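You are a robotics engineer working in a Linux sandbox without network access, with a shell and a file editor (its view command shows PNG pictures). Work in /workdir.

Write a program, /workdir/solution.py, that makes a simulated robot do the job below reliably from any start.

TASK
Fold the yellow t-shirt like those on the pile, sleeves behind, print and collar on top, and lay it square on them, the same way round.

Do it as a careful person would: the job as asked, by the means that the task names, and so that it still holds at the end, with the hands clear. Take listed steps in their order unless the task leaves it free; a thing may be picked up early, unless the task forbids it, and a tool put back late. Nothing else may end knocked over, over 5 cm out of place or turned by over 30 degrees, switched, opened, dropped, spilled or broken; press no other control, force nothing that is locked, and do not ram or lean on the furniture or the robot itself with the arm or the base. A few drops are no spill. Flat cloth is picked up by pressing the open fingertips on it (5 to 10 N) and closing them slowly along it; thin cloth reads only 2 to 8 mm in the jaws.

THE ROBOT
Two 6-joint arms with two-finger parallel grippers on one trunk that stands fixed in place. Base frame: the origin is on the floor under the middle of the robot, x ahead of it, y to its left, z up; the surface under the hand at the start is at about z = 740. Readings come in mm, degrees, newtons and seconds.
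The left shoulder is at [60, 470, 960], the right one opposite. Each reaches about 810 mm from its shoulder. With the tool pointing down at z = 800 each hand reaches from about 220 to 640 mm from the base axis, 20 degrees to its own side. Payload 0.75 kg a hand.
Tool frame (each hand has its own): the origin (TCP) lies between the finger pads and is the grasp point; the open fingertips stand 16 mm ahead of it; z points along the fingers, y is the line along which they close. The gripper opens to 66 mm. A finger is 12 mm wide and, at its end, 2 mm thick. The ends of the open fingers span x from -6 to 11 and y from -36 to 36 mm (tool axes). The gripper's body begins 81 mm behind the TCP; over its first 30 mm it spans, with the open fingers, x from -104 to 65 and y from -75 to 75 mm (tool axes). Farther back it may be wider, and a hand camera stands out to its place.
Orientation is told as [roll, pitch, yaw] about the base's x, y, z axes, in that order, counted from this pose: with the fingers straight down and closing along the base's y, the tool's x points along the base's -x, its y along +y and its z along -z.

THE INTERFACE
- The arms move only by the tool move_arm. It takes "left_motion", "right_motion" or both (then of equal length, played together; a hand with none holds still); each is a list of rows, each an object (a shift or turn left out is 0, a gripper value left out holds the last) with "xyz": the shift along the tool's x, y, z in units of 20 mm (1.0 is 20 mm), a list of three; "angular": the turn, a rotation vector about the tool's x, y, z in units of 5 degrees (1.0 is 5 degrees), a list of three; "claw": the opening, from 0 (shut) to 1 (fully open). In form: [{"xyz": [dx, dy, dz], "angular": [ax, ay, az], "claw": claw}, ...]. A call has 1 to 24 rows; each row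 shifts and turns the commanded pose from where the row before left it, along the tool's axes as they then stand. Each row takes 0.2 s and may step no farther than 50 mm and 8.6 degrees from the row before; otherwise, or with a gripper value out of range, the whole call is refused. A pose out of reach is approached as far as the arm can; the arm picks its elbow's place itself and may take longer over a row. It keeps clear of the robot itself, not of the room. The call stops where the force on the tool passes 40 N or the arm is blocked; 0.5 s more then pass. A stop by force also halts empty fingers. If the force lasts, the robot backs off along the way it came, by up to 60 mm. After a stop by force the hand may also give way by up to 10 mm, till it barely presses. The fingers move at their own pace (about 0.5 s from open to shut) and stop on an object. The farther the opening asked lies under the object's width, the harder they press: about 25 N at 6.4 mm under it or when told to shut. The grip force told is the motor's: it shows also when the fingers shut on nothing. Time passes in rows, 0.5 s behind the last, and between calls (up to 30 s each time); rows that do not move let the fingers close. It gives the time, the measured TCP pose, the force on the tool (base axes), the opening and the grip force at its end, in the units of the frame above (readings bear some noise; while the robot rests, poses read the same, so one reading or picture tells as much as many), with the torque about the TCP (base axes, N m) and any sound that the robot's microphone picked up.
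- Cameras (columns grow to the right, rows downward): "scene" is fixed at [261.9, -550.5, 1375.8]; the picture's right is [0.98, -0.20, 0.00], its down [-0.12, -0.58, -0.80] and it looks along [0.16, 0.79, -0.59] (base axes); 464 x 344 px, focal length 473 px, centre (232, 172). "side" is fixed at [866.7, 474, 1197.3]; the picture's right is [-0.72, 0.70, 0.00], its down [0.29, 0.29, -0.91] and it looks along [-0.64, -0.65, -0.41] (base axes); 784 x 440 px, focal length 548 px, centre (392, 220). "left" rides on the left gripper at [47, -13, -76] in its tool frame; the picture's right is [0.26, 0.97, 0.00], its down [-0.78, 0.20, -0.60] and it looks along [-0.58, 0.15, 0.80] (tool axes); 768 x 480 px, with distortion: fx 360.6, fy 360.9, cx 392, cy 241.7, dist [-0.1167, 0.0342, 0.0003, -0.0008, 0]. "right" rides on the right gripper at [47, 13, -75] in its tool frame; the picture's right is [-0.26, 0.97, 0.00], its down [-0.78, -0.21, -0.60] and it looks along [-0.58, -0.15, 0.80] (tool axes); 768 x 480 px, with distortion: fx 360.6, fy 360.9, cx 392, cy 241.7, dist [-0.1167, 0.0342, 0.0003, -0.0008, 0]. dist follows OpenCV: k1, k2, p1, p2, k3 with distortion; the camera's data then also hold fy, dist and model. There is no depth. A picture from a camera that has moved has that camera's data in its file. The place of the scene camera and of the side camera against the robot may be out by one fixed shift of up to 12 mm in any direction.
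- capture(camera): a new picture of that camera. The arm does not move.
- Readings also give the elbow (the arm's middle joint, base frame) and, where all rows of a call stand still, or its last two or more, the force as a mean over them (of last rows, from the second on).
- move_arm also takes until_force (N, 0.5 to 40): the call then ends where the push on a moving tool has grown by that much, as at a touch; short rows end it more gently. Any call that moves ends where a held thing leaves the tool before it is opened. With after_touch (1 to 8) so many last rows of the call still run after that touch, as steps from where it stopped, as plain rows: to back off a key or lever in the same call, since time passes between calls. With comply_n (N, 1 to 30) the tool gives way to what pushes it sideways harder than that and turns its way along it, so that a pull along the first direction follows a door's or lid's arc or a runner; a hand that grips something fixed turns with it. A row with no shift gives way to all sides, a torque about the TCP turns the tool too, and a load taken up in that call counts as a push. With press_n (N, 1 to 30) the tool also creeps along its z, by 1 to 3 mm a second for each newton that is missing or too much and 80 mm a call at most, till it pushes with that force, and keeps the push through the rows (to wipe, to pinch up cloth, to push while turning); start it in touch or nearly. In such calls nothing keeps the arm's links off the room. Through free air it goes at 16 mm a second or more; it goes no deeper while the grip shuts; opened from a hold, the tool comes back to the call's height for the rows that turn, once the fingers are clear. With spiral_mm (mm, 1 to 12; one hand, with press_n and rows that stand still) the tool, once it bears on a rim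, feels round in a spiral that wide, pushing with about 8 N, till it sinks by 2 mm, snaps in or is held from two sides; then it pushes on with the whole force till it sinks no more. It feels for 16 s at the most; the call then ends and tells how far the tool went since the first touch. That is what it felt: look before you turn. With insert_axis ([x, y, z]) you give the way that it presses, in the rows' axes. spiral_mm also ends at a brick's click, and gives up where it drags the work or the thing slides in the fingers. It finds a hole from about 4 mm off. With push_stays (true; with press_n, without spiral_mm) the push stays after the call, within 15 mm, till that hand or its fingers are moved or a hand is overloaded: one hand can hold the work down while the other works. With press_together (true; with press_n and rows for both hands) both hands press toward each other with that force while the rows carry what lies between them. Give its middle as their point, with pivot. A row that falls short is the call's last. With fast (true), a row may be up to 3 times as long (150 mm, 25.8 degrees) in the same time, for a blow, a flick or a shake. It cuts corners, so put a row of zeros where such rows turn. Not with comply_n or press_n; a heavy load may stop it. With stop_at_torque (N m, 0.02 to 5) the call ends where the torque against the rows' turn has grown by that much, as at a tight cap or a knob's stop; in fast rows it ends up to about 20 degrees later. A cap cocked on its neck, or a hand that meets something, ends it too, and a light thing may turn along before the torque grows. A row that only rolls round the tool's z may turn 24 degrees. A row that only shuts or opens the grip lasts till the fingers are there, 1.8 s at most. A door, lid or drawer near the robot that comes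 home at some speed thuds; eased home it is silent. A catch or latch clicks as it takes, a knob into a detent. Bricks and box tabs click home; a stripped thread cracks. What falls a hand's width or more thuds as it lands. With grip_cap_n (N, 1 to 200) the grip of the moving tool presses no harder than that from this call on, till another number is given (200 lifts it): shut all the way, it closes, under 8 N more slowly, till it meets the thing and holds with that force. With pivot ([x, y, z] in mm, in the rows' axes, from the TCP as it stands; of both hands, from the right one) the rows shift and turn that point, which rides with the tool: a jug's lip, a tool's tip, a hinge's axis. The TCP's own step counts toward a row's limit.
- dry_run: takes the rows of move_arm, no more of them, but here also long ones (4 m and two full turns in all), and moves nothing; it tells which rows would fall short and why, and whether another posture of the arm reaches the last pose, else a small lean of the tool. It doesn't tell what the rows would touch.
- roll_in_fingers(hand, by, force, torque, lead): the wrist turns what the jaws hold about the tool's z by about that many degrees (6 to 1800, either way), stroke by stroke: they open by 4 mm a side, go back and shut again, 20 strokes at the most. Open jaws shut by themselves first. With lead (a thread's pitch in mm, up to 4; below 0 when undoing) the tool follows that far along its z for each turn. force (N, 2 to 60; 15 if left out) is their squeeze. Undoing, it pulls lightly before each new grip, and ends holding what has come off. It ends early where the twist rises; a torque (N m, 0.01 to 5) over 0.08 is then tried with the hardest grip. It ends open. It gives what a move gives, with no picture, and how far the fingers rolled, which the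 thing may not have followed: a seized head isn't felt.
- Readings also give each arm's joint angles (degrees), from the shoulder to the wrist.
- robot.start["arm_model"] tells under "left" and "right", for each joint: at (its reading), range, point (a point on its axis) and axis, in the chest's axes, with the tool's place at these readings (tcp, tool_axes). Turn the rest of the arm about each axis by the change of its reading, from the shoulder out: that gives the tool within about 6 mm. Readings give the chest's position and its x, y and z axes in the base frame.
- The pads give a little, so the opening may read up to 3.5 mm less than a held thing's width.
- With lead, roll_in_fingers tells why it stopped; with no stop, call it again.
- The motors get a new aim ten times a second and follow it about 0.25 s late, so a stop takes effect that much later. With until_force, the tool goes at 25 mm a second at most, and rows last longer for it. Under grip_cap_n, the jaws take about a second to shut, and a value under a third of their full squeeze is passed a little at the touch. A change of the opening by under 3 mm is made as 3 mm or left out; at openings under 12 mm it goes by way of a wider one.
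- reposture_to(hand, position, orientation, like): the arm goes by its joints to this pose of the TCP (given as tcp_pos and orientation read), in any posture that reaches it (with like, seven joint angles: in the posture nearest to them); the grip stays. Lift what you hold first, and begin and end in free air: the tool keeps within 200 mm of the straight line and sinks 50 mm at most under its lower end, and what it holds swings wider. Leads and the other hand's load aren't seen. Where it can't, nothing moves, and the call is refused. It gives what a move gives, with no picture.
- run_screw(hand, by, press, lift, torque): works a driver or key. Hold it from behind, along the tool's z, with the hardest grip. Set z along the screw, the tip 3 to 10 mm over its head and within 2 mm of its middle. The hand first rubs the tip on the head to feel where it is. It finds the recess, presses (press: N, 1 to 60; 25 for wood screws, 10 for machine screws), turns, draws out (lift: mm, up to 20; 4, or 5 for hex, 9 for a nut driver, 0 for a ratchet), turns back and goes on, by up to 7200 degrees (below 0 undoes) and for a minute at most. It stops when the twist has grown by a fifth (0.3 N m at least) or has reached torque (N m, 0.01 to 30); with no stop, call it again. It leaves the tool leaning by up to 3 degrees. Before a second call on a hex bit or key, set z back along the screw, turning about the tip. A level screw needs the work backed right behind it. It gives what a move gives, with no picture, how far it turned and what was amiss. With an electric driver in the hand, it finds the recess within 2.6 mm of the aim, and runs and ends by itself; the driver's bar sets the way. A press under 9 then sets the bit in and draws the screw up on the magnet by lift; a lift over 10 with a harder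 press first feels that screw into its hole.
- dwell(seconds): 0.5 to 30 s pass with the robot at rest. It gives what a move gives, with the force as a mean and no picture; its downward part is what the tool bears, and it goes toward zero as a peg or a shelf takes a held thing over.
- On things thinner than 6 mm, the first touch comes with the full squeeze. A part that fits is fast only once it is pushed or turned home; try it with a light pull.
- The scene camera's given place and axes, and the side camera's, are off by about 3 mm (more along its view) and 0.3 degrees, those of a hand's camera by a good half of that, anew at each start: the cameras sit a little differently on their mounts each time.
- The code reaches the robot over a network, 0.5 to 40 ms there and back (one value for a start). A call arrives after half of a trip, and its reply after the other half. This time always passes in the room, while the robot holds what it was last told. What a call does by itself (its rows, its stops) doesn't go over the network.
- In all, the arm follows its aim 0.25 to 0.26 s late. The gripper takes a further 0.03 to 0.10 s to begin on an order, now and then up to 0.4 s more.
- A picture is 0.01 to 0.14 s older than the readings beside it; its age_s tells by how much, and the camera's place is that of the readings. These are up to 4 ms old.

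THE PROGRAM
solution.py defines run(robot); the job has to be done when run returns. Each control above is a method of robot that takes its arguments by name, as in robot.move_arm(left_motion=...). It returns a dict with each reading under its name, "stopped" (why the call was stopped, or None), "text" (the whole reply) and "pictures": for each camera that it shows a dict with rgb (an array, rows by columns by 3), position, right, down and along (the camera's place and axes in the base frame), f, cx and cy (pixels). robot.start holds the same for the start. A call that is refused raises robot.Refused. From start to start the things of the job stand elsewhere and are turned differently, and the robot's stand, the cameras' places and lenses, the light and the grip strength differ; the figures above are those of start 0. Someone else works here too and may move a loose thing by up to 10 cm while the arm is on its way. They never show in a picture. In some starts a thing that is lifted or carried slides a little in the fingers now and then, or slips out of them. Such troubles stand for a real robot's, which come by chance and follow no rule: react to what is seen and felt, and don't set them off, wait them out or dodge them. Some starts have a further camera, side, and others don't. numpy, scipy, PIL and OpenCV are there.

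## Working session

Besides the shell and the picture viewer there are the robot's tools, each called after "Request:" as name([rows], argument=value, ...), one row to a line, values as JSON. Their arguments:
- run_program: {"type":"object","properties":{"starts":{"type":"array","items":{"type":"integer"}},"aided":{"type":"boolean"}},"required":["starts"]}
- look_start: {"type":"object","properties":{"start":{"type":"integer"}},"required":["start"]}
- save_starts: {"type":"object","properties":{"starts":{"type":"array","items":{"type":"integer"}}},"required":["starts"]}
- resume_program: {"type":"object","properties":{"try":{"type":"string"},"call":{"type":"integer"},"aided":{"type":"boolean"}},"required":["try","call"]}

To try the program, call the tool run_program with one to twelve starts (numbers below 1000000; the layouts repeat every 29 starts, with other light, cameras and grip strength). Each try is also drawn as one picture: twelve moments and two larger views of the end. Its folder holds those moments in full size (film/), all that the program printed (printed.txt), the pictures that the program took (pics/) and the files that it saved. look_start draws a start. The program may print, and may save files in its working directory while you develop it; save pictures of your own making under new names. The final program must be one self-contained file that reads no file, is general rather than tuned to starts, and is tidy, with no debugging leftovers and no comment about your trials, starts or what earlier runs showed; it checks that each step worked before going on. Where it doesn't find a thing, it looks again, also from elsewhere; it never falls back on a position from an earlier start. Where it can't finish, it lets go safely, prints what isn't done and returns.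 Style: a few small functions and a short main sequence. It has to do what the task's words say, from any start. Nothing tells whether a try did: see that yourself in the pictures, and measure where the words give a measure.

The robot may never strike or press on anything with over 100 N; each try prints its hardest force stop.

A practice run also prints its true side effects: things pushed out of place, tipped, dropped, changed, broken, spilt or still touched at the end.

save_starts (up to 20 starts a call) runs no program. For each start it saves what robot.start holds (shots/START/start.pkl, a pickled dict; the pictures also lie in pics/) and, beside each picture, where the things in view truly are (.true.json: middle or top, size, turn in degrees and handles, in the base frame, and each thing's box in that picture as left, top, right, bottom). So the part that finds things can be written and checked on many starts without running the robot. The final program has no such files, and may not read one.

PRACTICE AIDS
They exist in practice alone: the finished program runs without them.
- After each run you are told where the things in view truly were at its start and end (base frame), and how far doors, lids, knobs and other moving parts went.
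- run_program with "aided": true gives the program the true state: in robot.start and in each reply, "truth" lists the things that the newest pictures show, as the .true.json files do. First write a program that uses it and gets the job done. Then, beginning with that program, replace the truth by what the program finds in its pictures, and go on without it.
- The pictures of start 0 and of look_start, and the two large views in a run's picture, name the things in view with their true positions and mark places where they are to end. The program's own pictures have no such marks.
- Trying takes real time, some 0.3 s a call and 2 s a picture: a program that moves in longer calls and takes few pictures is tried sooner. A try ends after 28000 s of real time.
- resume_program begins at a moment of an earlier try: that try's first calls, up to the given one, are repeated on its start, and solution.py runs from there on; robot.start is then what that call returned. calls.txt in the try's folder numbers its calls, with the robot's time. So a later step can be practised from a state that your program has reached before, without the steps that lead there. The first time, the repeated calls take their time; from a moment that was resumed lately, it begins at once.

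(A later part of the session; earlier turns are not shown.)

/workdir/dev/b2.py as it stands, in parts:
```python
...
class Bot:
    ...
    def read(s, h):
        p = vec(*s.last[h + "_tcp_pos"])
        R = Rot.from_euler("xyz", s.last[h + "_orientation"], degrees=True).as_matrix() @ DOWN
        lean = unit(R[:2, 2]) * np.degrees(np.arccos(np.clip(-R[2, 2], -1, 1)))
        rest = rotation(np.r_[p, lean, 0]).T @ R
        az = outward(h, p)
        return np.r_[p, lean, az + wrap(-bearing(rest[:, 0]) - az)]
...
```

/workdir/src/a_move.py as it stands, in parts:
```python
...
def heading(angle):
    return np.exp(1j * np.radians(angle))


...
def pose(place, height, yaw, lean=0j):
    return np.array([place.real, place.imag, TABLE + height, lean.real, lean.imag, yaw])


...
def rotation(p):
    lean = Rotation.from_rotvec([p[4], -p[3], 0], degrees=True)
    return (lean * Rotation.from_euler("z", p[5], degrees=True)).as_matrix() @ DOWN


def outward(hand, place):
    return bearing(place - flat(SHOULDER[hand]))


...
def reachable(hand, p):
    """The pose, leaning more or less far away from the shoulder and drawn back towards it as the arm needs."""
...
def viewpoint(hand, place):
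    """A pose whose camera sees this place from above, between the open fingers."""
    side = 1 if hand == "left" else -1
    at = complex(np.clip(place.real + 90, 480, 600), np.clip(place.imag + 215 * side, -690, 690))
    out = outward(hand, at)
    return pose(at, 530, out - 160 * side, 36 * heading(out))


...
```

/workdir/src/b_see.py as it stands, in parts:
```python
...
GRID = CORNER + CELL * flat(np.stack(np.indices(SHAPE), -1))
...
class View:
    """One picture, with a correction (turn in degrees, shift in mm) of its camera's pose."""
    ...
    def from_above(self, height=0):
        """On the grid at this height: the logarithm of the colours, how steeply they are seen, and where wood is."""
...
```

```bash
cd /workdir; cat src/b_see.py
```

```text
# ---------------------------------------------------------------- seeing

CELL, CORNER, SHAPE = 2.0, 120 - 780j, (410, 720)
GRID = CORNER + CELL * flat(np.stack(np.indices(SHAPE), -1))
ASIDE = {"left": 440 + 230j, "right": 460 - 420j}
FINGERS = ([(0, 120), (300, 108), (300, 180), (140, 480), (0, 480)],
           [(480, 200), (508, 165), (768, 285), (768, 480), (525, 480)])


def blur(image, sigma):
    return cv2.GaussianBlur(image.astype(np.float32), (0, 0), sigma)


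def morph(mask, kind, radius):
    disc = cv2.getStructuringElement(cv2.MORPH_ELLIPSE, (2 * int(radius / CELL) + 1,) * 2)
    return cv2.morphologyEx(mask.astype(np.uint8), kind, disc) > 0


def patches(mask, least=5000):
    """The connected parts of a mask with more than this area, the largest first."""
    _, labels, stats, _ = cv2.connectedComponentsWithStats(mask.astype(np.uint8))
    areas = stats[1:, cv2.CC_STAT_AREA] * CELL ** 2
    return [labels == i + 1 for i in np.argsort(-areas) if areas[i] > least]


class View:
    """One picture, with a correction (turn in degrees, shift in mm) of its camera's pose."""

    def __init__(self, name, picture, fix=(0,) * 6):
        self.picture, self.fix = picture, np.array(fix, float)
        self.doubt = np.repeat((3, 6) if name in HANDS else (.3, 8), 3)
        self.trust = 1 if name in HANDS else .3
        free = np.ones(picture["rgb"].shape[:2], np.uint8)
        for finger in map(np.array, FINGERS if name in HANDS else ()):
            if name == "right":
                finger[:, 0] = np.where(finger[:, 0] < 768, 784 - finger[:, 0], 0)
            cv2.fillPoly(free, [finger], 0)
        self.layers = np.dstack([np.log(blur(picture["rgb"], .7) + 3), free]).astype(np.float32)

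    def camera(self, fix):
        axes = np.array([self.picture[key] for key in ("right", "down", "along")], float)
        return self.picture["position"] + fix[3:], cv2.Rodrigues(np.radians(fix[:3]))[0].T @ axes

    def rays(self, places, height=0):
        position, axes = self.camera(self.fix)
        return (np.stack([places.real, places.imag, np.full(places.shape, TABLE + height)], -1) - position) @ axes.T

    def hits(self, rays, fix):
        position, axes = self.camera(fix)
        rays = rays @ axes
        return flat(position) + flat(rays) * (TABLE - position[2]) / rays[:, 2]

    def from_above(self, height=0):
        """On the grid at this height: the logarithm of the colours, how steeply they are seen, and where wood is."""
        p, rays = self.picture, self.rays(GRID, height)
        k1, k2 = p.get("dist", (0, 0))[:2]
        u = rays[..., :2] / np.maximum(rays[..., 2:], 1)
        r = np.minimum((u ** 2).sum(-1, keepdims=True), 3)
        u = u * (1 + k1 * r + k2 * r * r) * (p["f"], p.get("fy", p["f"])) + (p["cx"], p["cy"])
        top = cv2.remap(self.layers, np.clip(u, -9, 9999).astype(np.float32), None, cv2.INTER_LINEAR)
        steep = (p["position"][2] - TABLE - height) / np.linalg.norm(rays, axis=-1)
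        steep *= (top[..., 3] > .99) & (steep > .33)
        red, yellow = top[..., 0] - top[..., 1], top[..., 1] - top[..., 2]
        wood = (steep > 0) & (top[..., 1] > 3.2) & (red > .08) & (yellow < .36) & (yellow < red)
        return top[..., :3], steep, wood

    def read_grain(self):
        colour, _, wood = self.from_above()
        self.wood = mask = morph(wood, cv2.MORPH_ERODE, 6).astype(np.float32)

        def mean(image, sigma):
            return blur(image * mask, sigma) / (blur(mask, sigma) + 1e-4)

        bands = [mean(c, 1.5) - mean(c, 7) for c in (colour[..., 0] - colour[..., 2], colour.mean(-1))]
        self.grain = np.dstack([band * mask / (np.sqrt(mean(band ** 2, 14)) + 1e-3) for band in bands])


def grain_matches(a, b, reach, half=22):
    """Pairs of places at which two views show the same patch of the wood's grain."""
    size = 2 * half + 1
    cover = [cv2.blur(view.wood, (size, size), borderType=cv2.BORDER_CONSTANT) for view in (a, b)]
    pairs = []
    for i, j in np.argwhere(((cover[0] > .85) & (cover[1] > .6))[half:-half:18, half:-half:18]) * 18:
        i0, j0 = max(i - reach, 0), max(j - reach, 0)
        patch = a.grain[i:i + size, j:j + size]
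        score = cv2.matchTemplate(b.grain[i0:i + size + reach, j0:j + size + reach], patch, cv2.TM_CCORR)
        u, v = np.unravel_index(score.argmax(), score.shape)
        if score[u, v] > .42 * patch.size and 0 < u < score.shape[0] - 1 and 0 < v < score.shape[1] - 1:
            pairs.append([GRID[i + half, j + half], GRID[i0 + u + half, j0 + v + half]])
    return np.array(pairs)


def register(views, known=()):
    """Corrects the views' poses until they agree on the grain, with each other and with the known ones."""
    everyone = [*views, *known]
    for reach, tolerance in (40, 10), (12, 3), (5, 2):
        for view in views:
            view.read_grain()
        links = [(i, j, a.rays(pairs[:, 0]), b.rays(pairs[:, 1]))
                 for i, a in enumerate(views) for j, b in enumerate(everyone) if j > i
                 for pairs in [grain_matches(a, b, reach)] if len(pairs) >= 4]

        def misfit(x):
            fixes = [*x.reshape(-1, 6), *(view.fix for view in known)]
            out = [fix / view.doubt for fix, view in zip(fixes, views)]
            for i, j, a, b in links:
                gap = (everyone[i].hits(a, fixes[i]) - everyone[j].hits(b, fixes[j])) / tolerance
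                size = abs(gap) ** 2 + 1e-9
                out.append((.5 * gap * np.sqrt(np.log1p(size) / size)).view(float))
            return np.concatenate(out)

        best = least_squares(misfit, np.ravel([view.fix for view in views]), max_nfev=20).x
        for view, fix in zip(views, best.reshape(-1, 6)):
            view.fix = fix


def below_median(image, radius=30):
    """By how much each cell lies under the median of its surroundings."""
    return cv2.medianBlur(np.clip(image * 100 + 100, 0, 255).astype(np.uint8), int(radius / CELL) * 2 + 1) / 100 - 1 - image


class Top:
    """Where the views together show wood, yellow cloth and its print, seen from above."""

    def __init__(self, views, height=4, left_edge=np.inf):
        yellow, self.wood, self.seen = np.zeros((3, *SHAPE), bool)
        ink, best = np.zeros((2, *SHAPE))
        for view in views:
            colour, steep, wood = view.from_above(height)
            if not wood.any():
                continue
            red, green, blue = np.moveaxis(colour - np.median(colour[wood], axis=0), -1, 0)
            cloth = (steep > 0) & (green - blue > np.interp(green, (.35, .9), (.34, .12)))
            cloth &= np.where(GRID.imag < left_edge, green > -1, (green > .1) & (green - blue > .34))
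            clear = cv2.distanceTransform((steep > 0).astype(np.uint8), cv2.DIST_L2, 3).clip(max=8)
            merit = clear * steep ** 2 * view.trust
            for gap, share in (4, .2), (24, .01):
                merit *= np.where(morph(cloth | wood, cv2.MORPH_CLOSE, gap), 1, share)
            use = merit > best
            best[use], yellow[use], self.wood[use], self.seen[use] = merit[use], cloth[use], wood[use], True
            ink[use] = np.minimum(below_median(red - blue), 1.5 * below_median(red))[use]
        yellow = morph(yellow, cv2.MORPH_OPEN, 2)
        self.cloth = ndimage.binary_fill_holes(yellow | morph(yellow, cv2.MORPH_CLOSE, 14) & ~self.wood)
        self.ink = np.maximum(ink - .07, 0) * morph(self.cloth, cv2.MORPH_ERODE, 10)

    def left_edge(self):
        """The y at which the table ends on the left."""
        rows = (GRID[:, 0].real > 300) & (GRID[:, 0].real < 780)
        share = self.wood[rows].sum(0) / ((self.seen & ~self.cloth)[rows].sum(0) + 1)
        beyond = (GRID[0].imag > 0) & (share < .75)
        return GRID[0].imag[beyond].min(initial=GRID.imag.max())

    def logo(self, mask):
        """The frame of the print on this cloth (in its ring, towards the collar), or None."""
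        ink = self.ink * mask
        dense = blur(ink, 5)
        if dense.max() < .2:
            return None
        ring = GRID.flat[dense.argmax()]
        for _ in range(3):
            ring = np.average(GRID, weights=ink * (abs(GRID - ring) < 26))
        text = ink * (abs(GRID - ring) > 30) * (abs(GRID - ring) < 95)
        if text.sum() < 10:
            return None
        return Frame(ring, unit(ring - np.average(GRID, weights=text)))


def resampled(line, step=4):
    length = np.r_[0, np.cumsum(abs(np.diff(line)))]
    return np.interp(np.arange(0, length[-1], step), length, line)


def outline(mask):
    """Points round the mask, clockwise and 4 mm apart."""
    contours = cv2.findContours(mask.astype(np.uint8), cv2.RETR_EXTERNAL, cv2.CHAIN_APPROX_NONE)[0]
    line = CORNER + CELL * flat(max(contours, key=len)[:, 0, ::-1])
    line = ndimage.gaussian_filter1d(line, 2, mode="wrap")
    return resampled(line if (line.conj() * np.roll(line, 1)).imag.sum() > 0 else line[::-1])


class Box(NamedTuple):
    """A rectangle of cloth; its frame lies in its middle."""
    frame: Frame
    length: float
    width: float
    bulge: float


def box(mask, axis):
    """The rectangle whose sides follow the mask's edges, with its length roughly along this axis."""
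    line = outline(mask)
    edges = np.roll(line, 10) - line
    for _ in range(4):
        off = wrap(bearing(edges / axis), 90)
        axis = axis * heading(np.average(off, weights=1 / (1 + (off / 12) ** 4)))
    z = line / axis
    middle = complex(z.real.max() + z.real.min(), z.imag.max() + z.imag.min()) / 2
    z = z - middle
    ends, sides = z.real[abs(z.imag) < .75 * z.imag.max()], z.imag[abs(z.real) < .7 * z.real.max()]
    low, high = (complex(*(sign * np.percentile(sign * v[sign * v > 0], 70) for v in (ends, sides))) for sign in (-1, 1))
    size, z = high - low, z - (high + low) / 2
    bulge = np.maximum(abs(z.real) - size.real / 2, abs(z.imag) - size.imag / 2).max()
    return Box(Frame((middle + (high + low) / 2) * axis, axis), size.real, size.imag, bulge)


# The flat shirt's outline from the collar over one shoulder: real parts count towards the hem, imaginary ones sideways.
COLLAR = [-53j, 14 - 30j, 19, 14 + 30j, 53j, 42 + 146j]
SLEEVE = [108 + 268j, 205 + 218j]


def matches(line, corners):
    """For each point of the outline: the frame that fits these corners to it from there on, and the misfit."""
    model = resampled(np.array(corners))
    runs = line[(np.arange(len(line))[:, None] + np.arange(len(model))) % len(line)]
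    axes = unit(runs @ (model - model.mean()).conj())
    origins = runs.mean(1) - axes * model.mean()
    return origins, axes, np.sqrt((abs(origins[:, None] + axes[:, None] * model - runs) ** 2).mean(1))


def collar(line):
    """The shirt's frame at its collar, and whether the collar, a shoulder and its sleeve show clearly."""
    rough = matches(line, COLLAR + SLEEVE)[2]
    origins, axes, fine = matches(line, COLLAR)
    i = (rough + 2 * fine).argmin()
    return Frame(origins[i], axes[i]), rough[i] < 16 and fine[i] < 7.5


def farthest(line, direction):
    return line[(line / direction).real.argmax()]


class Eyes:
    """Looks at the table with the hands' cameras and the scene camera."""

    def __init__(self, robot, arms):
        self.robot, self.arms = robot, arms
        pictures = robot.start["pictures"]
        fixed = [View(name, pictures[name]) for name in ("scene", "side") if name in pictures]
        self.views = self.pictures(**ASIDE)
        self.known = fixed + self.views
        register(self.known)
        for view in self.known:
            view.read_grain()
        self.views.append(fixed[0])
        self.left_edge = Top(self.views).left_edge()
        self.pile = None

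    def pictures(self, **places):
        """Pictures of these places; any other empty hand gets out of the way."""
        idle = {hand: place for hand, place in ASIDE.items() if not self.arms.holds(hand)}
        self.arms.swift({hand: viewpoint(hand, place) for hand, place in {**idle, **places}.items()})
        return [View(hand, self.robot.capture(camera=hand)["pictures"][hand]) for hand in places]

    def look(self, scene=True, **places):
        self.views = self.pictures(**places)
        register(self.views, self.known)
        if scene:
            self.views.append(View("scene", self.robot.capture(camera="scene")["pictures"]["scene"], self.known[0].fix))

    def top(self, height=4):
        return Top(self.views, height, self.left_edge)

    def find_pile(self):
        """Notes the rectangle of the pile, with its axis towards the collars; tells whether it showed clearly."""
        top = self.top(PILE_HEIGHT - 9)
        found = [box(mask, logo.axis) for mask in patches(morph(top.cloth, cv2.MORPH_OPEN, 12), 20000)
                 for logo in [top.logo(mask)] if logo and logo.origin.imag < 0]
        if not found:
            return False
        pile = min(found, key=lambda pile: pile.frame.origin.imag)
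        clear = pile.bulge < 10 and abs(pile.length - LENGTH + 10) < 18 and abs(pile.width - WIDTH + 5) < 15
        if clear or not self.pile:
            self.pile = pile
        return clear

    def loose_cloth(self, top, least):
        """The patches of cloth on the table beside the pile."""
        z = self.pile.frame.local(GRID)
        beside = ((abs(z.real) > LENGTH / 2 + 26) | (abs(z.imag) > WIDTH / 2 + 26)) & (z.imag > -WIDTH / 2)
        masks = patches(top.cloth & beside & (GRID.real < 790), least)
        check(masks, "the shirt is not in sight")
        return masks

    def shirt(self):
        """The mask of the shirt on the table, and whether its print shows."""
        top = self.top()
        mask = self.loose_cloth(top, 12000)[0]
        return mask, (top.ink * mask).sum() * CELL ** 2 > 280
```

```bash
cd /workdir; cat src/c_job.py
```

```text
# ---------------------------------------------------------------- handling cloth

def set_down(arms, poses, openings, press):
    """Brings the open fingertips down to these touching poses and past them, allowing for the arms' lag."""
    arms.swift({hand: raised(p, 90) for hand, p in poses.items()}, openings)
    arms.go({hand: raised(p, 28) for hand, p in poses.items()}, step=32)
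    lag = {hand: np.r_[(arms.sent[hand] - arms.measured(hand))[:3].clip(-12, 12), 0, 0, 0] for hand in poses}
    arms.go({hand: raised(p + lag[hand], -press) for hand, p in poses.items()}, step=16)


class Bite(NamedTuple):
    """Where the jaws are centred, the direction in which they close, the way into the cloth, and their opening."""
    place: complex
    along: complex
    inward: complex
    opening: float
    tilt: float = 0


def take(arms, bites, press=3, thickness=1):
    """Pinches the cloth with each hand; one that holds less than this thickness tries again farther in."""
    poses, empty = {}, list(bites)
    for attempt in range(3):
        for hand in empty:
            bite = bites[hand]
            poses[hand] = closing(hand, bite.place + 7 * attempt * bite.inward, bite.along, bite.tilt)
        set_down(arms, {hand: poses[hand] for hand in empty}, {hand: bites[hand].opening for hand in empty}, press + 2 * attempt)
        arms.grip(empty, 0, grip_cap_n=25)
        empty = [hand for hand in bites if not arms.holds(hand, thickness)]
        if not empty:
            break
    check(all(map(arms.holds, bites)), "the fingers found no hold on the cloth")
    return poses


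def carry(arms, paths, step=48):
    arms.go(paths, step)
    check(all(map(arms.holds, paths)), "the cloth slipped out of the fingers")


def let_go(arms, hands, away, opening=28):
    """Opens the fingers, draws them out of the cloth by this shift and lifts them."""
    arms.grip(hands, opening)
    arms.go({hand: [arms.goal[hand] + [away.real, away.imag, up, 0, 0, 0] for up in (28, 95)] for hand in hands}, step=[25, 40])


def lay(arms, ends, yaws, drop, starts):
    """Lifts the shirt by both hands, sets its lower edge down far off and draws it flat towards the robot."""
    lift, draw = {}, {}
    for hand, end, yaw, x in zip(HANDS, ends, yaws, starts):
        now, far = arms.goal[hand], complex(x, end.imag)
        lift[hand] = [pose(flat(now), max(160, now[2] - TABLE), now[5]),
                      pose((flat(now) + far) / 2 - 40, drop + 20, yaw, 10), pose(far, drop + 45, yaw, 20)]
        draw[hand] = [pose(far, drop + 15, yaw, 20), pose(end + 60, 85, yaw, 22), pose(end, 24, yaw, 22)]
    carry(arms, lift)
    carry(arms, draw)


def nudge(arms, hand, place, shift, turn, top=0):
    """Slides and turns the folded shirt with the open fingertips pressed on its middle."""
    yaw = outward(hand, place + shift / 2) - turn / 2
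    path = [touching(hand, place + k * shift, yaw + k * turn, top=top) for k in (0, 1)]
    tilt = max(abs(flat(p[3:])) for p in path)
    path = [touching(hand, place + k * shift, yaw + k * turn, tilt, top) for k in np.linspace(0, 1, 4)]
    set_down(arms, {hand: path[0]}, None, 0)
    lag = arms.goal[hand] - path[0]
    arms.go({hand: [p + lag for p in path[1:]]}, step=20, turn=6)
    arms.go({hand: raised(arms.goal[hand], 80)})


def put_down(arms):
    """After a setback: lays whatever the hands still hold on the free part of the table."""
    holders = [hand for hand in HANDS if arms.holds(hand)]
    for hand in reversed(HANDS):
        with suppress(Setback):
            if hand in holders[:1]:
                side = 1 if hand == "left" else -1
                yaw, now = outward(hand, 420 + 100j), arms.goal[hand]
                arms.go({hand: [pose(flat(now), max(200, now[2] - TABLE), now[5]), pose(430 + 100j, 450, yaw),
                                pose(400 + 100j + 110j * side, 70, yaw)]})
        with suppress(Setback):
            let_go(arms, [hand], 0j, 50)
            arms.swift({hand: viewpoint(hand, SURVEY[hand])})


# ---------------------------------------------------------------- the job

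SURVEY = {"left": 450 + 235j, "right": 430 + 0j}
FOLD, NEAR_X = 111, 308


def hem_place(eyes, wanted):
    """The y nearest to the wanted one at which the hem stays clear of the pile."""
    corners = eyes.pile.frame.world((np.array([1, -1]) * LENGTH + 1j * WIDTH) / 2)
    return max(wanted, corners.imag.max() + 30)


def loose_end(mask, side):
    """A bite on the corner of the shirt that sticks out to this side (1 is left, -1 right)."""
    line, middle = outline(mask), GRID[mask].mean()
    line = line[abs(line - flat(SHOULDER["left"])) < 715]
    check(len(line), "the shirt is out of reach")
    end = line[(.6 * abs(line - middle) + .4 * ((line - middle) / heading(105 * side)).real).argmax()]
    line = line[abs(line - end) < 75]
    out = unit(line.mean() - middle) * heading(25 * side)
    return Bite(farthest(line, out) - 23 * out, 1j * out, -out, 52)


def shoulder_bite(frame):
    return Bite(frame.world(50 + 1j * FOLD), 1j * frame.axis, frame.axis, 40)


def spread(arms, eyes, side):
    """Hangs the shirt from a loose end and lays it out between that and its lowest corner, which stays held."""
    take(arms, {"left": loose_end(eyes.shirt()[0], side)})
    arms.swift({"right": viewpoint("right", SURVEY["right"])})
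    carry(arms, {"left": [pose(400 + 100j, 260, -47), pose(400 + 30j, 630, -52, 70 * heading(-52))]})
    carry(arms, {"left": [pose(400 + 70j, 450, -50, 60 * heading(-50)), pose(400 + 260j, 340, -32, 40 * heading(-32))]})
    eyes.look(scene=False, right=SURVEY["right"])
    cloth = [GRID[mask] for mask in eyes.loose_cloth(eyes.top(), 1500)]
    cloth = np.concatenate([part for part in cloth if part.imag.max() > 60] or cloth)
    end = cloth.imag.min()
    note("tail", end)
    check(end < 170, "the shirt's lowest corner is not on the table")
    take(arms, {"right": Bite(cloth[abs(cloth.imag - end - 17) < 8].mean(), 1, 1j, 52)})
    y, span = hem_place(eyes, -170), min(535, 505 - end)
    lay(arms, (NEAR_X + 1j * (y + span), NEAR_X + 1j * y), (-90, 90), 300, (660, 660))
    let_go(arms, ["left"], 0j, 66)
    return y


def lay_out(arms, eyes, side):
    """Lays the shirt flat with its collar to the left; tells whether its front is up."""
    for _ in range(4):
        eyes.look(left=480 + 1j * (spread(arms, eyes, side) + 290))
        mask, printed = eyes.shirt()
        frame, clear = collar(outline(mask))
        note("diagonal", clear, printed, bearing(frame.axis), mask.sum() * CELL ** 2)
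        if clear and abs(bearing(frame.axis * heading(120))) < 50 and mask.sum() * CELL ** 2 > 90000:
            yaw = take(arms, {"left": shoulder_bite(frame)})["left"][5] - bearing(frame.axis) - 90
            y = hem_place(eyes, -70 if printed else -130)
            lay(arms, (NEAR_X + 20 + 1j * (y + 410), NEAR_X + 1j * y), (yaw, 90), 400, (780, 690))
            let_go(arms, HANDS, -28 + 0j)
            return not printed
        let_go(arms, ["right"], 0j)
        eyes.look(**SURVEY)
        side = -1
    raise Setback("the collar did not come to lie open")


def near_edge(line, frame):
    """The frame at the collar that runs along the near edge, that edge's distance from it, and its waviness."""
    z = frame.local(line)
    edge = z[(z.real > 70) & (z.real < 410) & (z.imag < z.imag.min() + 110)]
    fit = np.polyfit(edge.real, edge.imag, 1)
    return Frame(frame.origin, frame.axis * heading(np.degrees(fit[0]))), -fit[1], np.ptp(edge.imag - np.polyval(fit, edge.real))


def open_hem(arms, frame, corner):
    """Draws the hem's far corner out from the near edge."""
    out, z = frame.axis * heading(45), frame.local(corner)
    yaw = take(arms, {"right": Bite(corner - 2 * out, out, -out, 32)})["right"][5]
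    way = (z - 10, 60), (complex(z.real - 20, (z.imag + 120) / 2), 70), (complex(z.real - 12, 120), 28)
    carry(arms, {"right": [pose(frame.world(place), height, yaw) for place, height in way]}, 35)
    let_go(arms, ["right"], 20 * out)


def fold_near_side(arms, eyes, front_up):
    """Turns the shirt over by its far fold line until it lies on its front with the near side folded in."""
    for _ in range(6):
        eyes.look(**SURVEY)
        mask, printed = eyes.shirt()
        line, front_up = outline(mask), front_up or printed
        frame, clear = collar(line)
        check(clear, "the collar does not show")
        along, half, waviness = near_edge(line, frame)
        corner = farthest(line, along.axis * heading(35))
        z = along.local(corner)
        note("flat", front_up, np.round(frame.origin), bearing(frame.axis), bearing(along.axis), half, waviness, np.round(z))
        if not front_up and 80 < half < 130 and waviness < 30 and 430 < z.real < 510 and 230 < half + z.imag < 325:
            return line, along, half
        check(z.real > 380, "the hem does not lie open")
        if z.imag < 45:
            open_hem(arms, along, corner)
            continue
        hem = np.roll(line, -abs(line - corner).argmin())[:26]
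        inward = -1j * unit(hem[-1] - hem[5])
        bites = {"left": shoulder_bite(frame), "right": Bite(hem[VAR["near"]] + 12 * inward, inward, inward, 54)}
        poses = take(arms, bites)
        yaws = poses["left"][5] - bearing(frame.axis) - 90, poses["right"][5] - bearing(-inward) - 90
        y = hem_place(eyes, -70 if front_up else -130) + 31
        lay(arms, (NEAR_X + 1j * (y + 399), NEAR_X + 1j * y), yaws, 365, (790, 690))
        let_go(arms, HANDS, -28 + 0j)
        front_up = not front_up
    raise Setback("the near side did not fold straight")


def fold_far_side(arms, eyes, line, frame, half):
    """Carries the far sleeve and the far corner of the hem over onto the back, so that the strip narrows to the hem."""
    outs = {"left": frame.axis * heading(105), "right": frame.axis * heading(45)}
    corners = {hand: farthest(line, out) for hand, out in outs.items()}
    poses = take(arms, {hand: Bite(corners[hand] - 8 * out, out, -out, 40) for hand, out in outs.items()})
    widths = {"left": 2 * np.clip(half, 101, 109), "right": np.clip(half + frame.local(corners["right"]).imag - VAR["flap"], 252 - VAR["flap"], 205)}
    paths = {}
    for hand, height, yaw in ("left", VAR["high"], -90), ("right", 28, 90):
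        z, fold = frame.local(corners[hand] - 22 * outs[hand]), widths[hand] - half
        radius = z.imag - fold
        reach = radius - .4 * (height - 20) if hand == "left" else radius + 6
        paths[hand] = [pose(frame.world(complex(z.real, fold + (radius - reach + (radius + reach) * np.cos(k * np.pi)) / 2)),
                            26 + k * (height - 26) + .6 * radius * np.sin(k * np.pi),
                            poses[hand][5] + k * (yaw - poses[hand][5]), 45j * k * frame.axis) for k in np.linspace(.2, 1, 5)]
    carry(arms, paths)
    let_go(arms, HANDS, -45j * frame.axis, 34)


def fold_hem(arms, eyes):
    """Draws the strip in by its hem and lays the hem on the shoulders."""
    eyes.look(**SURVEY)
    mask = eyes.shirt()[0]
    frame, length, width, bulge = strip = box(mask, 1j)
    z, axis = frame.local(outline(mask)), frame.axis
    sides = z.imag[abs(z.real + length / 2 - 25) < 15]
    note("strip", np.round(frame.origin), bearing(frame.axis), strip[1:], sides.min(), sides.max())
    check(420 < length < 510 and 170 < width < 250 and bulge < 45, "the sides are not folded square")
    across = {"left": sides.min() + 13, "right": sides.max() - 13}
    take(arms, {hand: Bite(frame.world(complex(13 - length / 2, across[hand])), 1j * axis, axis * heading(45 * side), 44, tilt)
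                for hand, side, tilt in (("left", 1, 44), ("right", -1, 35))})
    way = (-10, 120), (-90, 250), (-15, 215), (70, 170), (VAR["ahead"] - 35, 110), (VAR["ahead"], 60)
    paths = {}
    for hand, side, sag, tilts in ("left", -1, 15, (45, 55, 50, 50, 55, 55)), ("right", 1, 5, (25, 35, 30, 20, 10, 0)):
        paths[hand] = [pose(frame.world(complex(25 - length / 2 + ahead, across[hand] + VAR["shift"] * (ahead > 0))),
                            height + sag * (height > 200), bearing(side * axis), tilt * side * axis)
                       for (ahead, height), tilt in zip(way, tilts)]
    carry(arms, paths, 35)
    let_go(arms, HANDS, 25 * axis, 36)


def folded(eyes, axis):
    """The rectangle of the folded shirt on the table."""
    found = box(eyes.shirt()[0], axis)
    note("bundle", np.round(found.frame.origin), bearing(found.frame.axis), found[1:])
    check(abs(found.length - LENGTH) < 50 and abs(found.width - WIDTH) < 45 and found.bulge < 45,
          "the shirt is not folded to the pile's size")
    return found


def working_place(pile):
    """A place for the pile that both hands reach and that one curved push from the side leads to."""
    travel, slant, bend = np.meshgrid(np.arange(0, 400, 8), np.arange(-15, 16, 3), np.linspace(-.16, .16, 17))
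    places = Frame(pile.origin + 1j * pile.axis * travel * heading(slant + bend * travel / 2), pile.axis * heading(bend * travel))
    reach = [abs(places.world(z) - flat(SHOULDER["left"])) - most for z, most in ((150 + 82j, 740), (-112 + 82j, 640))]
    faults = np.maximum([*reach, 300 - places.world(-112 + 82j).real, 2 * abs(bearing(places.axis) - 8) - 20], 0).sum(0)
    best = (faults + travel / 30 + places.origin.imag / 5 + abs(slant) / 4 + 20 * abs(bend)).argmin()
    return Frame(places.origin.flat[best], places.axis.flat[best])


def turn_shirt(arms, eyes, beside):
    """Turns the folded shirt until its collar points at the robot, clear of this place of the pile."""
    goal = Frame(complex(400, beside.world(np.array([-122 + 107j, 122 + 107j])).imag.max() + 155), heading(170))
    frame = Frame(430 + 60j, 1j)
    for _ in range(4):
        eyes.look(left=frame.origin)
        frame = folded(eyes, frame.axis).frame
        shift, turn = goal.origin - frame.origin, bearing(goal.axis / frame.axis)
        if abs(shift) < 30 and shift.imag < 18 and abs(turn) < 22:
            return frame
        nudge(arms, "left", frame.origin, 1.1 * shift, 1.2 * turn)
        frame = goal
    raise Setback("the shirt did not turn")


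def slide_pile(arms, start, end):
    """Pushes the pile along an arc, with both fingertips where the line of its drag meets its side."""
    turn, chord = bearing(end.axis / start.axis), end.origin - start.origin
    if abs(chord) < 15:
        return
    way = chord / start.axis / heading(turn / 2)
    side = -np.sign(way.imag)
    offset = (88 ** 2 * np.radians(turn) + side * WIDTH / 2 * way.real) / way.imag
    contact = complex(np.clip(offset, -70, 70), side * (WIDTH / 2 + 3))
    path = []
    for k, gap in (0, 38), *((k, 0) for k in np.linspace(0, 1, 6)):
        frame = Frame(start.origin + k * chord * heading((k - 1) * turn / 2), start.axis * heading(k * turn))
        path.append(touching("right", frame.world(contact + 1j * side * gap), bearing(frame.axis) - 90 * side, 25, 12))
    arms.swift({"right": raised(path[0], 100)})
    arms.go({"right": path}, step=[30] + [22] * 6)
    back = 25j * side * end.axis
    arms.go({"right": [arms.goal["right"] + [back.real, back.imag, up, 0, 0, 0] for up in (10, 120)]}, step=40)


def lay_on_pile(arms, shirt, pile):
    """Lifts the shirt by the corners of its fold, hangs its collar over the pile's far edge and draws it flat."""
    frame, length, width, _ = shirt
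    half, fold, sides = width / 2 - 25, VAR["deep"] - length / 2, {"left": -1, "right": 1}
    poses = take(arms, {hand: Bite(frame.world(complex(fold, side * half)), frame.axis, frame.axis, 40 + VAR["deep"], 20)
                        for hand, side in sides.items()}, press=7, thickness=4)
    turn = bearing(-pile.axis / frame.axis)
    way = [(frame.world(fold - ahead), height, 0, 0) for ahead, height in ((10, 60), (20, 180), (15, 290))]
    way += [(pile.world(ahead), PILE_HEIGHT + height, 1, lean)
            for ahead, height, lean in ((150, 262, 15), (135, 228, 15), (85, 215, 20), (10, 162, 20), (-70, 70, 20), (VAR["end"], 32, 20))]
    paths = {}
    for hand, side in sides.items():
        outs = 1j * side * frame.axis, -1j * side * pile.axis
        paths[hand] = [pose(place + half * outs[k], height, poses[hand][5] + k * turn, lean * pile.axis - 20 * outs[k])
                       for place, height, k, lean in way]
    carry(arms, paths, VAR["step"])
    let_go(arms, HANDS, -30 * pile.axis, 36)


def inspect(eyes, pile):
    """Measures the shirt on the pile by its print and by the outline of both."""
    eyes.look(right=pile.origin)
    top = eyes.top(PILE_HEIGHT + 10)
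    logo = top.logo(abs(GRID - pile.origin) < 170)
    check(logo, "the print does not show on the pile")
    mask = patches(top.cloth & (abs(GRID - pile.origin) < 300))[0]
    z = pile.local(outline(mask))
    note("on pile", np.round(pile.local(logo.origin)), bearing(logo.axis / pile.axis), z.real.min(), z.real.max(), z.imag.min(), z.imag.max())


def stack(arms, eyes):
    """Slides the pile within reach of both hands, lays the shirt on it, and slides it back."""
    home = eyes.pile.frame
    place = working_place(home)
    note("home", np.round(home.origin), bearing(home.axis), "place", np.round(place.origin), bearing(place.axis))
    frame = turn_shirt(arms, eyes, place)
    slide_pile(arms, home, place)
    eyes.look(left=frame.origin + 40j, right=place.origin)
    eyes.pile = None
    note("clear", eyes.find_pile(), np.round(eyes.pile.frame.origin), bearing(eyes.pile.frame.axis), eyes.pile[1:])
    lay_on_pile(arms, folded(eyes, frame.axis), eyes.pile.frame)
    inspect(eyes, eyes.pile.frame)
    slide_pile(arms, eyes.pile.frame, home)
    inspect(eyes, home)


def locate_pile(eyes):
    for place in 480 - 480j, 440 - 280j, 520 - 380j:
        if eyes.find_pile():
            return
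        eyes.look(left=ASIDE["left"], right=eyes.pile.frame.origin if eyes.pile else place)
    check(eyes.find_pile() or eyes.pile, "the pile is not in sight")


def run(robot):
    arms = Arms(robot)
    eyes = Eyes(robot, arms)
    for attempt in range(VAR["attempts"]):
        try:
            if attempt:
                eyes.look(**SURVEY)
            else:
                locate_pile(eyes)
            front_up = lay_out(arms, eyes, 1 if attempt else -1)
            fold_far_side(arms, eyes, *fold_near_side(arms, eyes, front_up))
            fold_hem(arms, eyes)
            stack(arms, eyes)
            print("The shirt lies folded on the pile.")
            return
        except Setback as setback:
            print("Setback:", setback)
            put_down(arms)
    print("Not done: the shirt is not folded on the pile.")
```

```bash
cd /workdir; for s in 0 1 2 3 4 13 17 25 22 28; do echo "== $s"; grep -hE " (flat|strip|bundle|on pile|tail|SETBACK) " runs/047_start$s*/log.txt 2>/dev/null| cut -c1-150 | head -14; done 2>&1 | head -150; ls runs | tail -14; cat tmp/ev.sh tmp/fin.py
```

```text
== 0
21s #12 tail -2.0
63s #35 flat True (429+314j) -100.9 -94.5 107.4 10.8 (468+40j)
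76s #46 flat True (428+312j) -99.5 -88.6 120.2 14.6 (472+67j)
102s #58 flat False (410+406j) -94.6 -88.4 119.6 6.1 (483+101j)
122s #64 SETBACK fold_near_side the cloth slipped out of the fingers
== 1
21s #12 tail -14.0
60s #35 flat True (443+393j) -82.8 -90.8 101.7 16.9 (452+195j)
81s #47 flat False (431+413j) -97.1 -90.7 112.8 7.0 (459+152j)
97s #58 strip (430+169j) 86.5 (465.2 225.7 9.4) -83.4 110.5
115s #68 bundle (405+89j) 85.7 (264.7 236.2 9.4)
128s #76 bundle (403+111j) 178.2 (257.4 230.2 8.1)
137s #83 bundle (403+111j) 178.2 (257.3 230.0 8.4)
157s #94 on pile (20-14j) -34.3 -123.8 143.0 -129.9 132.1
168s #100 on pile (24-11j) -28.1 -120.4 143.5 -129.5 135.3
29s #24 tail -40.0
70s #47 flat True (431+323j) -96.2 -96.5 99.4 9.8 (448+146j)
91s #59 flat False (410+404j) -92.9 -91.5 106.2 5.5 (480+134j)
106s #70 strip (402+157j) 83.7 (467.0 202.8 9.8) -94.5 90.7
126s #80 bundle (376+67j) 80.1 (243.2 217.4 5.8)
== 2
21s #12 tail 20.0
59s #35 flat True (419+335j) -90.6 -93.4 90.7 6.9 (456+170j)
85s #47 flat False (421+410j) -101.6 -92.0 110.1 10.1 (479+132j)
100s #58 strip (413+159j) 81.6 (474.3 216.9 18.2) -85.5 95.6
118s #68 bundle (392+69j) 78.2 (257.6 227.0 8.5)
130s #76 bundle (376+95j) 156.0 (252.6 227.0 8.4)
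141s #83 bundle (376+96j) 157.5 (253.9 225.4 8.8)
160s #94 on pile (22-23j) 2.4 -130.8 137.2 -124.8 123.6
173s #100 on pile (19-22j) -4.4 -135.4 138.1 -147.0 118.8
21s #12 tail 20.0
66s #35 flat True (426+306j) -107.7 -98.0 83.1 39.5 (470-1j)
80s #46 flat True (416+300j) -102.2 -85.1 101.6 16.5 (479+27j)
94s #57 flat True (392+281j) -88.9 -67.9 107.0 13.9 (483+15j)
108s #68 flat True (370+247j) -71.7 -46.9 112.1 9.8 (488+7j)
== 3
21s #12 tail -12.0
60s #35 flat True (433+319j) -97.9 -94.0 106.4 11.3 (479+79j)
83s #47 flat False (426+400j) -99.3 -92.0 116.7 10.6 (497+115j)
99s #58 strip (404+144j) 81.2 (461.5 202.1 20.7) -94.6 82.0
117s #68 bundle (372+62j) 76.9 (248.2 223.9 6.4)
130s #76 bundle (393+85j) 178.3 (238.3 225.2 5.9)
141s #83 bundle (393+85j) 178.2 (238.2 224.9 6.4)
173s #102 on pile (-4-28j) -26.5 -151.4 129.2 -142.5 124.3
186s #108 on pile (6-40j) -25.1 -143.2 145.1 -140.7 125.5
== 4
21s #12 tail 14.0
60s #35 flat True (441+342j) -90.0 -92.3 102.5 16.7 (465+180j)
82s #47 flat False (424+416j) -95.2 -90.9 115.1 8.6 (493+132j)
98s #58 strip (413+168j) 84.0 (469.7 203.1 11.8) -100.7 89.6
121s #72 bundle (387+81j) 84.7 (239.2 217.5 7.6)
134s #80 bundle (398+101j) 179.3 (229.2 215.2 5.9)
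144s #87 bundle (399+101j) 179.9 (230.0 215.0 5.7)
165s #98 on pile (2-8j) -26.4 -129.9 128.7 -142.2 121.2
177s #104 on pile (-12-38j) -25.3 -146.3 122.7 -160.2 98.5
== 13
29s #24 tail -40.0
70s #47 flat True (431+323j) -96.2 -96.5 99.4 9.8 (448+146j)
91s #59 flat False (410+404j) -92.9 -91.5 106.2 5.5 (480+134j)
106s #70 strip (402+157j) 83.7 (467.0 202.8 9.8) -94.5 90.7
126s #80 bundle (376+67j) 80.1 (243.2 217.4 5.8)
138s #88 bundle (388+96j) -179.4 (234.8 219.7 7.5)
147s #95 bundle (388+95j) -179.3 (235.4 220.1 7.4)
174s #110 on pile (6-9j) -17.1 -152.2 125.2 -125.5 124.5
186s #116 on pile (-14-4j) -24.0 -166.2 116.5 -189.8 138.3
== 17
20s #12 tail -18.0
61s #35 flat True (439+324j) -98.0 -95.2 99.3 33.3 (470+36j)
74s #46 flat True (439+323j) -97.4 -90.6 111.1 4.4 (476+86j)
96s #58 flat False (428+395j) -93.7 -93.9 102.9 6.1 (459+138j)
111s #69 strip (410+160j) 81.1 (461.0 206.1 13.4) -81.1 85.6
128s #79 bundle (384+83j) 77.0 (250.7 223.4 7.8)
141s #87 bundle (403+96j) -178.2 (237.0 219.1 9.3)
153s #95 bundle (403+96j) -177.8 (236.6 218.9 9.3)
179s #110 on pile (5-17j) -32.4 -133.9 131.7 -121.1 118.6
193s #117 on pile (29-11j) -14.0 -108.7 159.6 -132.6 128.3
== 25
24s #16 tail -28.0
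62s #39 flat True (430+386j) -93.5 -94.4 102.1 8.1 (457+154j)
91s #51 flat False (414+405j) -96.3 -91.8 108.4 9.6 (488+142j)
106s #62 strip (406+152j) 82.6 (469.6 207.8 9.4) -87.6 84.6
122s #72 bundle (392+61j) 82.2 (268.3 225.0 7.0)
134s #80 bundle (377+110j) 167.9 (260.3 226.5 5.6)
142s #87 bundle (377+113j) 169.2 (260.2 221.7 6.7)
175s #102 on pile (29-3j) -12.1 -139.7 139.6 -121.7 120.5
186s #108 on pile (16-5j) -8.8 -158.7 132.4 -126.5 116.4
== 22
21s #12 tail 20.0
66s #35 flat True (426+306j) -107.7 -98.0 83.1 39.5 (470-1j)
80s #46 flat True (416+300j) -102.2 -85.1 101.6 16.5 (479+27j)
94s #57 flat True (392+281j) -88.9 -67.9 107.0 13.9 (483+15j)
108s #68 flat True (370+247j) -71.7 -46.9 112.1 9.8 (488+7j)
108s #68 SETBACK open_hem the right hand does not reach the cloth
108s #68 SETBACK fold_near_side the right hand does not reach the cloth
134s #87 tail 44.0
173s #110 SETBACK fold_near_side the collar does not show
== 28
21s #12 tail 0.0
64s #35 flat True (434+310j) -100.5 -95.3 106.3 9.6 (462+70j)
86s #47 flat False (390+398j) -96.6 -89.9 101.3 6.7 (407+215j)
106s #59 flat True (407+343j) -98.3 -89.2 123.4 17.4 (451+84j)
128s #71 flat False (406+396j) -100.0 -89.2 96.9 23.1 (382+151j)
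149s #83 flat True (384+359j) -84.4 -85.9 93.4 29.7 (426+194j)
170s #95 flat False (399+399j) -101.6 -88.3 113.9 9.8 (451+94j)
190s #103 SETBACK fold_near_side the near side did not fold straight
045_start19
046_start19
047_start0
047_start1
047_start13
047_start17
047_start18
047_start2
047_start22
047_start25
047_start28
047_start3
047_start4
047_start9
r=$1; shift
for s in "$@"; do echo "== $s"; grep -v "STEP\|  \. \|truth\|LOOK\|END\|VAR" runs/${r}_start$s/log.txt | sed "s/approached as far as the arm can: row [0-9]* //g; s/; the commanded pose is now the measured one//; s/(1 is at the shoulder)//" | awk '{k=$0; sub(/^[^ ]* [^ ]* SETBACK [a-z_]*/,"S",k); if(k!=p) print; p=k}' | cut -c1-${W:-170}; done
# fin.py RUN cols scale starts... : the shirt on the pile from the right hand's camera, at its own height, with the pile's rectangle
import sys,glob,re,cv2,numpy as np,os
sys.path.insert(0,'/workdir/tmp'); from geo import *
run,cols,sc=sys.argv[1],int(sys.argv[2]),float(sys.argv[3]); L=[]
for s in sys.argv[4:]:
    d=f'runs/{run}_start{s}' if run!='-' else glob.glob(f'runs/{s}_*')[0]; log=open(d+'/log.txt').read(); m=re.findall(r'clear \w+ \(([^)]*)\) (\S+)',log)
    K=re.findall(r'LOOK \d+ inspect fix \[(\[[^]]*\])',log)
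    if not m or not K: continue
    c,h=complex(m[-1][0]),float(m[-1][1]); F=sorted(glob.glob(d+'/pics/*_right.png'))[-len(K):]; k=int(os.environ.get('K',0)) if len(K)<3 else -2
    if os.environ.get('K'): m=re.findall(r'home \(([^)]*)\) (\S+)',log); c,h=complex(m[-1][0]),float(m[-1][1])
    p=loadpic(F[k]); fix=np.array(eval(K[k])); ax=cv2.Rodrigues(np.radians(fix[:3]))[0].T@np.array([p[x] for x in('right','down','along')])
    p.update(position=p['position']+fix[3:],right=ax[0],down=ax[1],along=ax[2])
    R=165; i,j=np.indices((int(2*R*sc),)*2); z=c+np.exp(1j*np.radians(h))*((R-i/sc)+1j*(R-j/sc))
    uv=np.nan_to_num(project(p,np.stack([z.real,z.imag,np.full(z.shape,793.)],-1)),nan=-9).astype('f4')
    im=cv2.remap(p['rgb'],uv[...,0],uv[...,1],cv2.INTER_CUBIC)[...,::-1].copy(); im=np.clip(im*(215/np.percentile(im[...,2],90)),0,255).astype('u1')
    for g,col in (0,(255,255,255)),(25,(0,0,255)): cv2.rectangle(im,(int((R-107-g)*sc),int((R-122-g)*sc)),(int((R+107+g)*sc),int((R+122+g)*sc)),col,1)
    cv2.putText(im,s,(3,14),0,.5,(0,255,0)); L.append(im)
cv2.imwrite('tmp/a.png',grid(L,cols))
```

```bash
cd /workdir; cat > tmp/vp.py <<'E'
import sys,numpy as np,cv2,pickle
exec(''.join(open(f'/workdir/src/{f}.py').read() for f in ('a_move','b_see')))
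cam=dict(right=([47,13,-75],[[-.26,.97,0],[-.78,-.21,-.6],[-.58,-.15,.8]]),left=([47,-13,-76],[[.26,.97,0],[-.78,.2,-.6],[-.58,.15,.8]]))
def view(hand,p):
    p=reachable(hand,p); R=rotation(p); o,a=cam[hand]; a=np.array(a)@R.T
    return View(hand,dict(rgb=np.full((480,768,3),100,'u1'),position=p[:3]+R@o,right=a[0],down=a[1],along=a[2],f=360.6,cx=392,cy=241.7,dist=[-.1167,.0342])),p
if __name__=='__main__':
  L=[]
  for c in 385-300j,400-230j,450-160j,500-400j,590-500j,590-250j,400-500j,410-145j:
    v,p=view('right',viewpoint('right',c)); st=v.from_above(40)[1]
    im=np.dstack([st*200]*3).astype('u1'); z=GRID-c; m=(abs(z.real)<122)&(abs(z.imag)<107); im[m,2]=255
    print(c,p.round(),v.picture['position'].round(), 'margin',(cv2.distanceTransform((st>0).astype('u1'),cv2.DIST_L2,3)[m].min()*2).round())
    L.append(im[::-1,::-1][:,200:][::2,::2])
  cv2.imwrite('tmp/a.png',np.vstack([np.hstack(L[:4]),np.hstack(L[4:])]))
E
python3 tmp/vp.py
```

```text
(385-300j) [ 480. -515. 1270.   36.   -4.  154.] [ 465. -542. 1354.] margin 80.0
(400-230j) [ 490. -445. 1270.   36.    2.  163.] [ 480. -474. 1354.] margin 68.0
(450-160j) [ 540. -375. 1270.   37.    7.  171.] [ 531. -406. 1354.] margin 61.0
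(500-400j) [ 590. -615. 1270.   47.  -13.  145.] [ 553. -634. 1349.] margin 0.0
(590-500j) [ 600. -690. 1270.   51.  -21.  138.] [ 553. -701. 1345.] margin 0.0
(590-250j) [ 600. -465. 1270.   47.    0.  161.] [ 572. -494. 1350.] margin 99.0
(400-500j) [ 490. -690. 1270.   33.  -17.  133.] [ 466. -709. 1354.] margin 0.0
(410-145j) [ 500. -360. 1270.   35.    9.  174.] [ 495. -390. 1354.] margin 43.0
```

View /workdir/tmp/a.png

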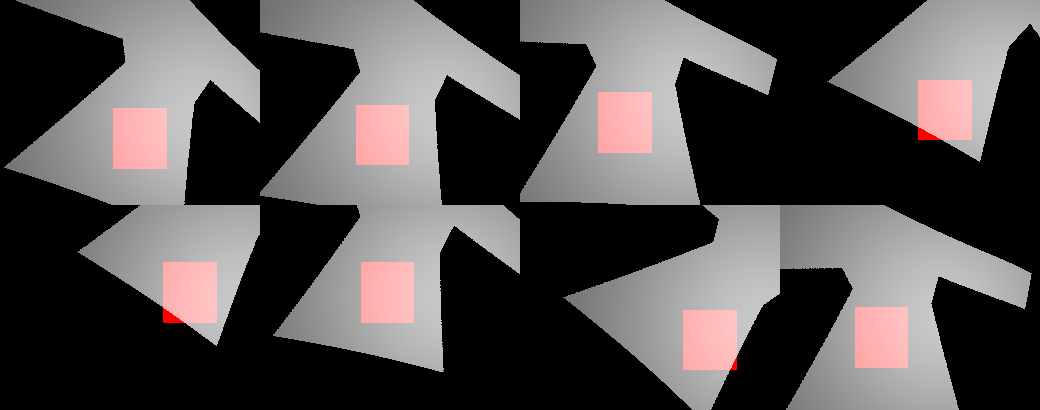

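```bash
cd /workdir; cat > tmp/vp2.py <<'E'
__name__='x'
exec(open('/workdir/tmp/vp.py').read())
import itertools
P=[385-300j,400-230j,450-160j,500-400j,590-500j,590-250j,400-500j,410-145j,500-560j,640-420j]
def marg(c,xm,ym,turn,dy=215):
    at=complex(np.clip(c.real+90,480,xm),max(c.imag-dy,-ym)); out=outward('right',at)
    v,p=view('right',pose(at,530,out+turn,36*heading(out))); st=v.from_above(40)[1]
    m=abs(GRID-c)<3
    return int(cv2.distanceTransform((st>0).astype('u1'),cv2.DIST_L2,3)[m].min()*2)
for xm,ym,turn in itertools.product((520,560,600),(620,690,760),(160,175)):
    print(xm,ym,turn,[marg(c,xm,ym,turn) for c in P])
E
python3 tmp/vp2.py
```

```text
520 620 160 [191, 206, 187, 194, 133, 125, 78, 192, 45, 141]
520 620 175 [125, 96, 65, 114, 120, 31, 171, 64, 124, 31]
520 690 160 [191, 206, 187, 194, 202, 125, 125, 192, 106, 142]
520 690 175 [125, 96, 65, 114, 103, 31, 215, 64, 198, 26]
520 760 160 [191, 206, 187, 194, 220, 125, 139, 192, 144, 142]
520 760 175 [125, 96, 65, 114, 100, 31, 179, 64, 133, 26]
560 620 160 [191, 206, 210, 184, 117, 179, 78, 192, 36, 209]
560 620 175 [125, 96, 78, 159, 174, 65, 171, 64, 132, 84]
560 690 160 [191, 206, 210, 184, 188, 179, 125, 192, 95, 220]
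560 690 175 [125, 96, 78, 159, 150, 65, 215, 64, 154, 79]
560 760 160 [191, 206, 210, 184, 158, 179, 139, 192, 54, 220]
560 760 175 [125, 96, 78, 159, 147, 65, 179, 64, 42, 79]
600 620 160 [191, 206, 210, 109, 107, 202, 78, 192, 30, 196]
600 620 175 [125, 96, 78, 103, 196, 111, 171, 64, 139, 134]
600 690 160 [191, 206, 210, 109, 106, 202, 125, 192, 86, 190]
600 690 175 [125, 96, 78, 103, 101, 111, 215, 64, 75, 125]
600 760 160 [191, 206, 210, 109, 67, 202, 139, 192, 0, 190]
600 760 175 [125, 96, 78, 103, 62, 111, 179, 64, 0, 125]
```

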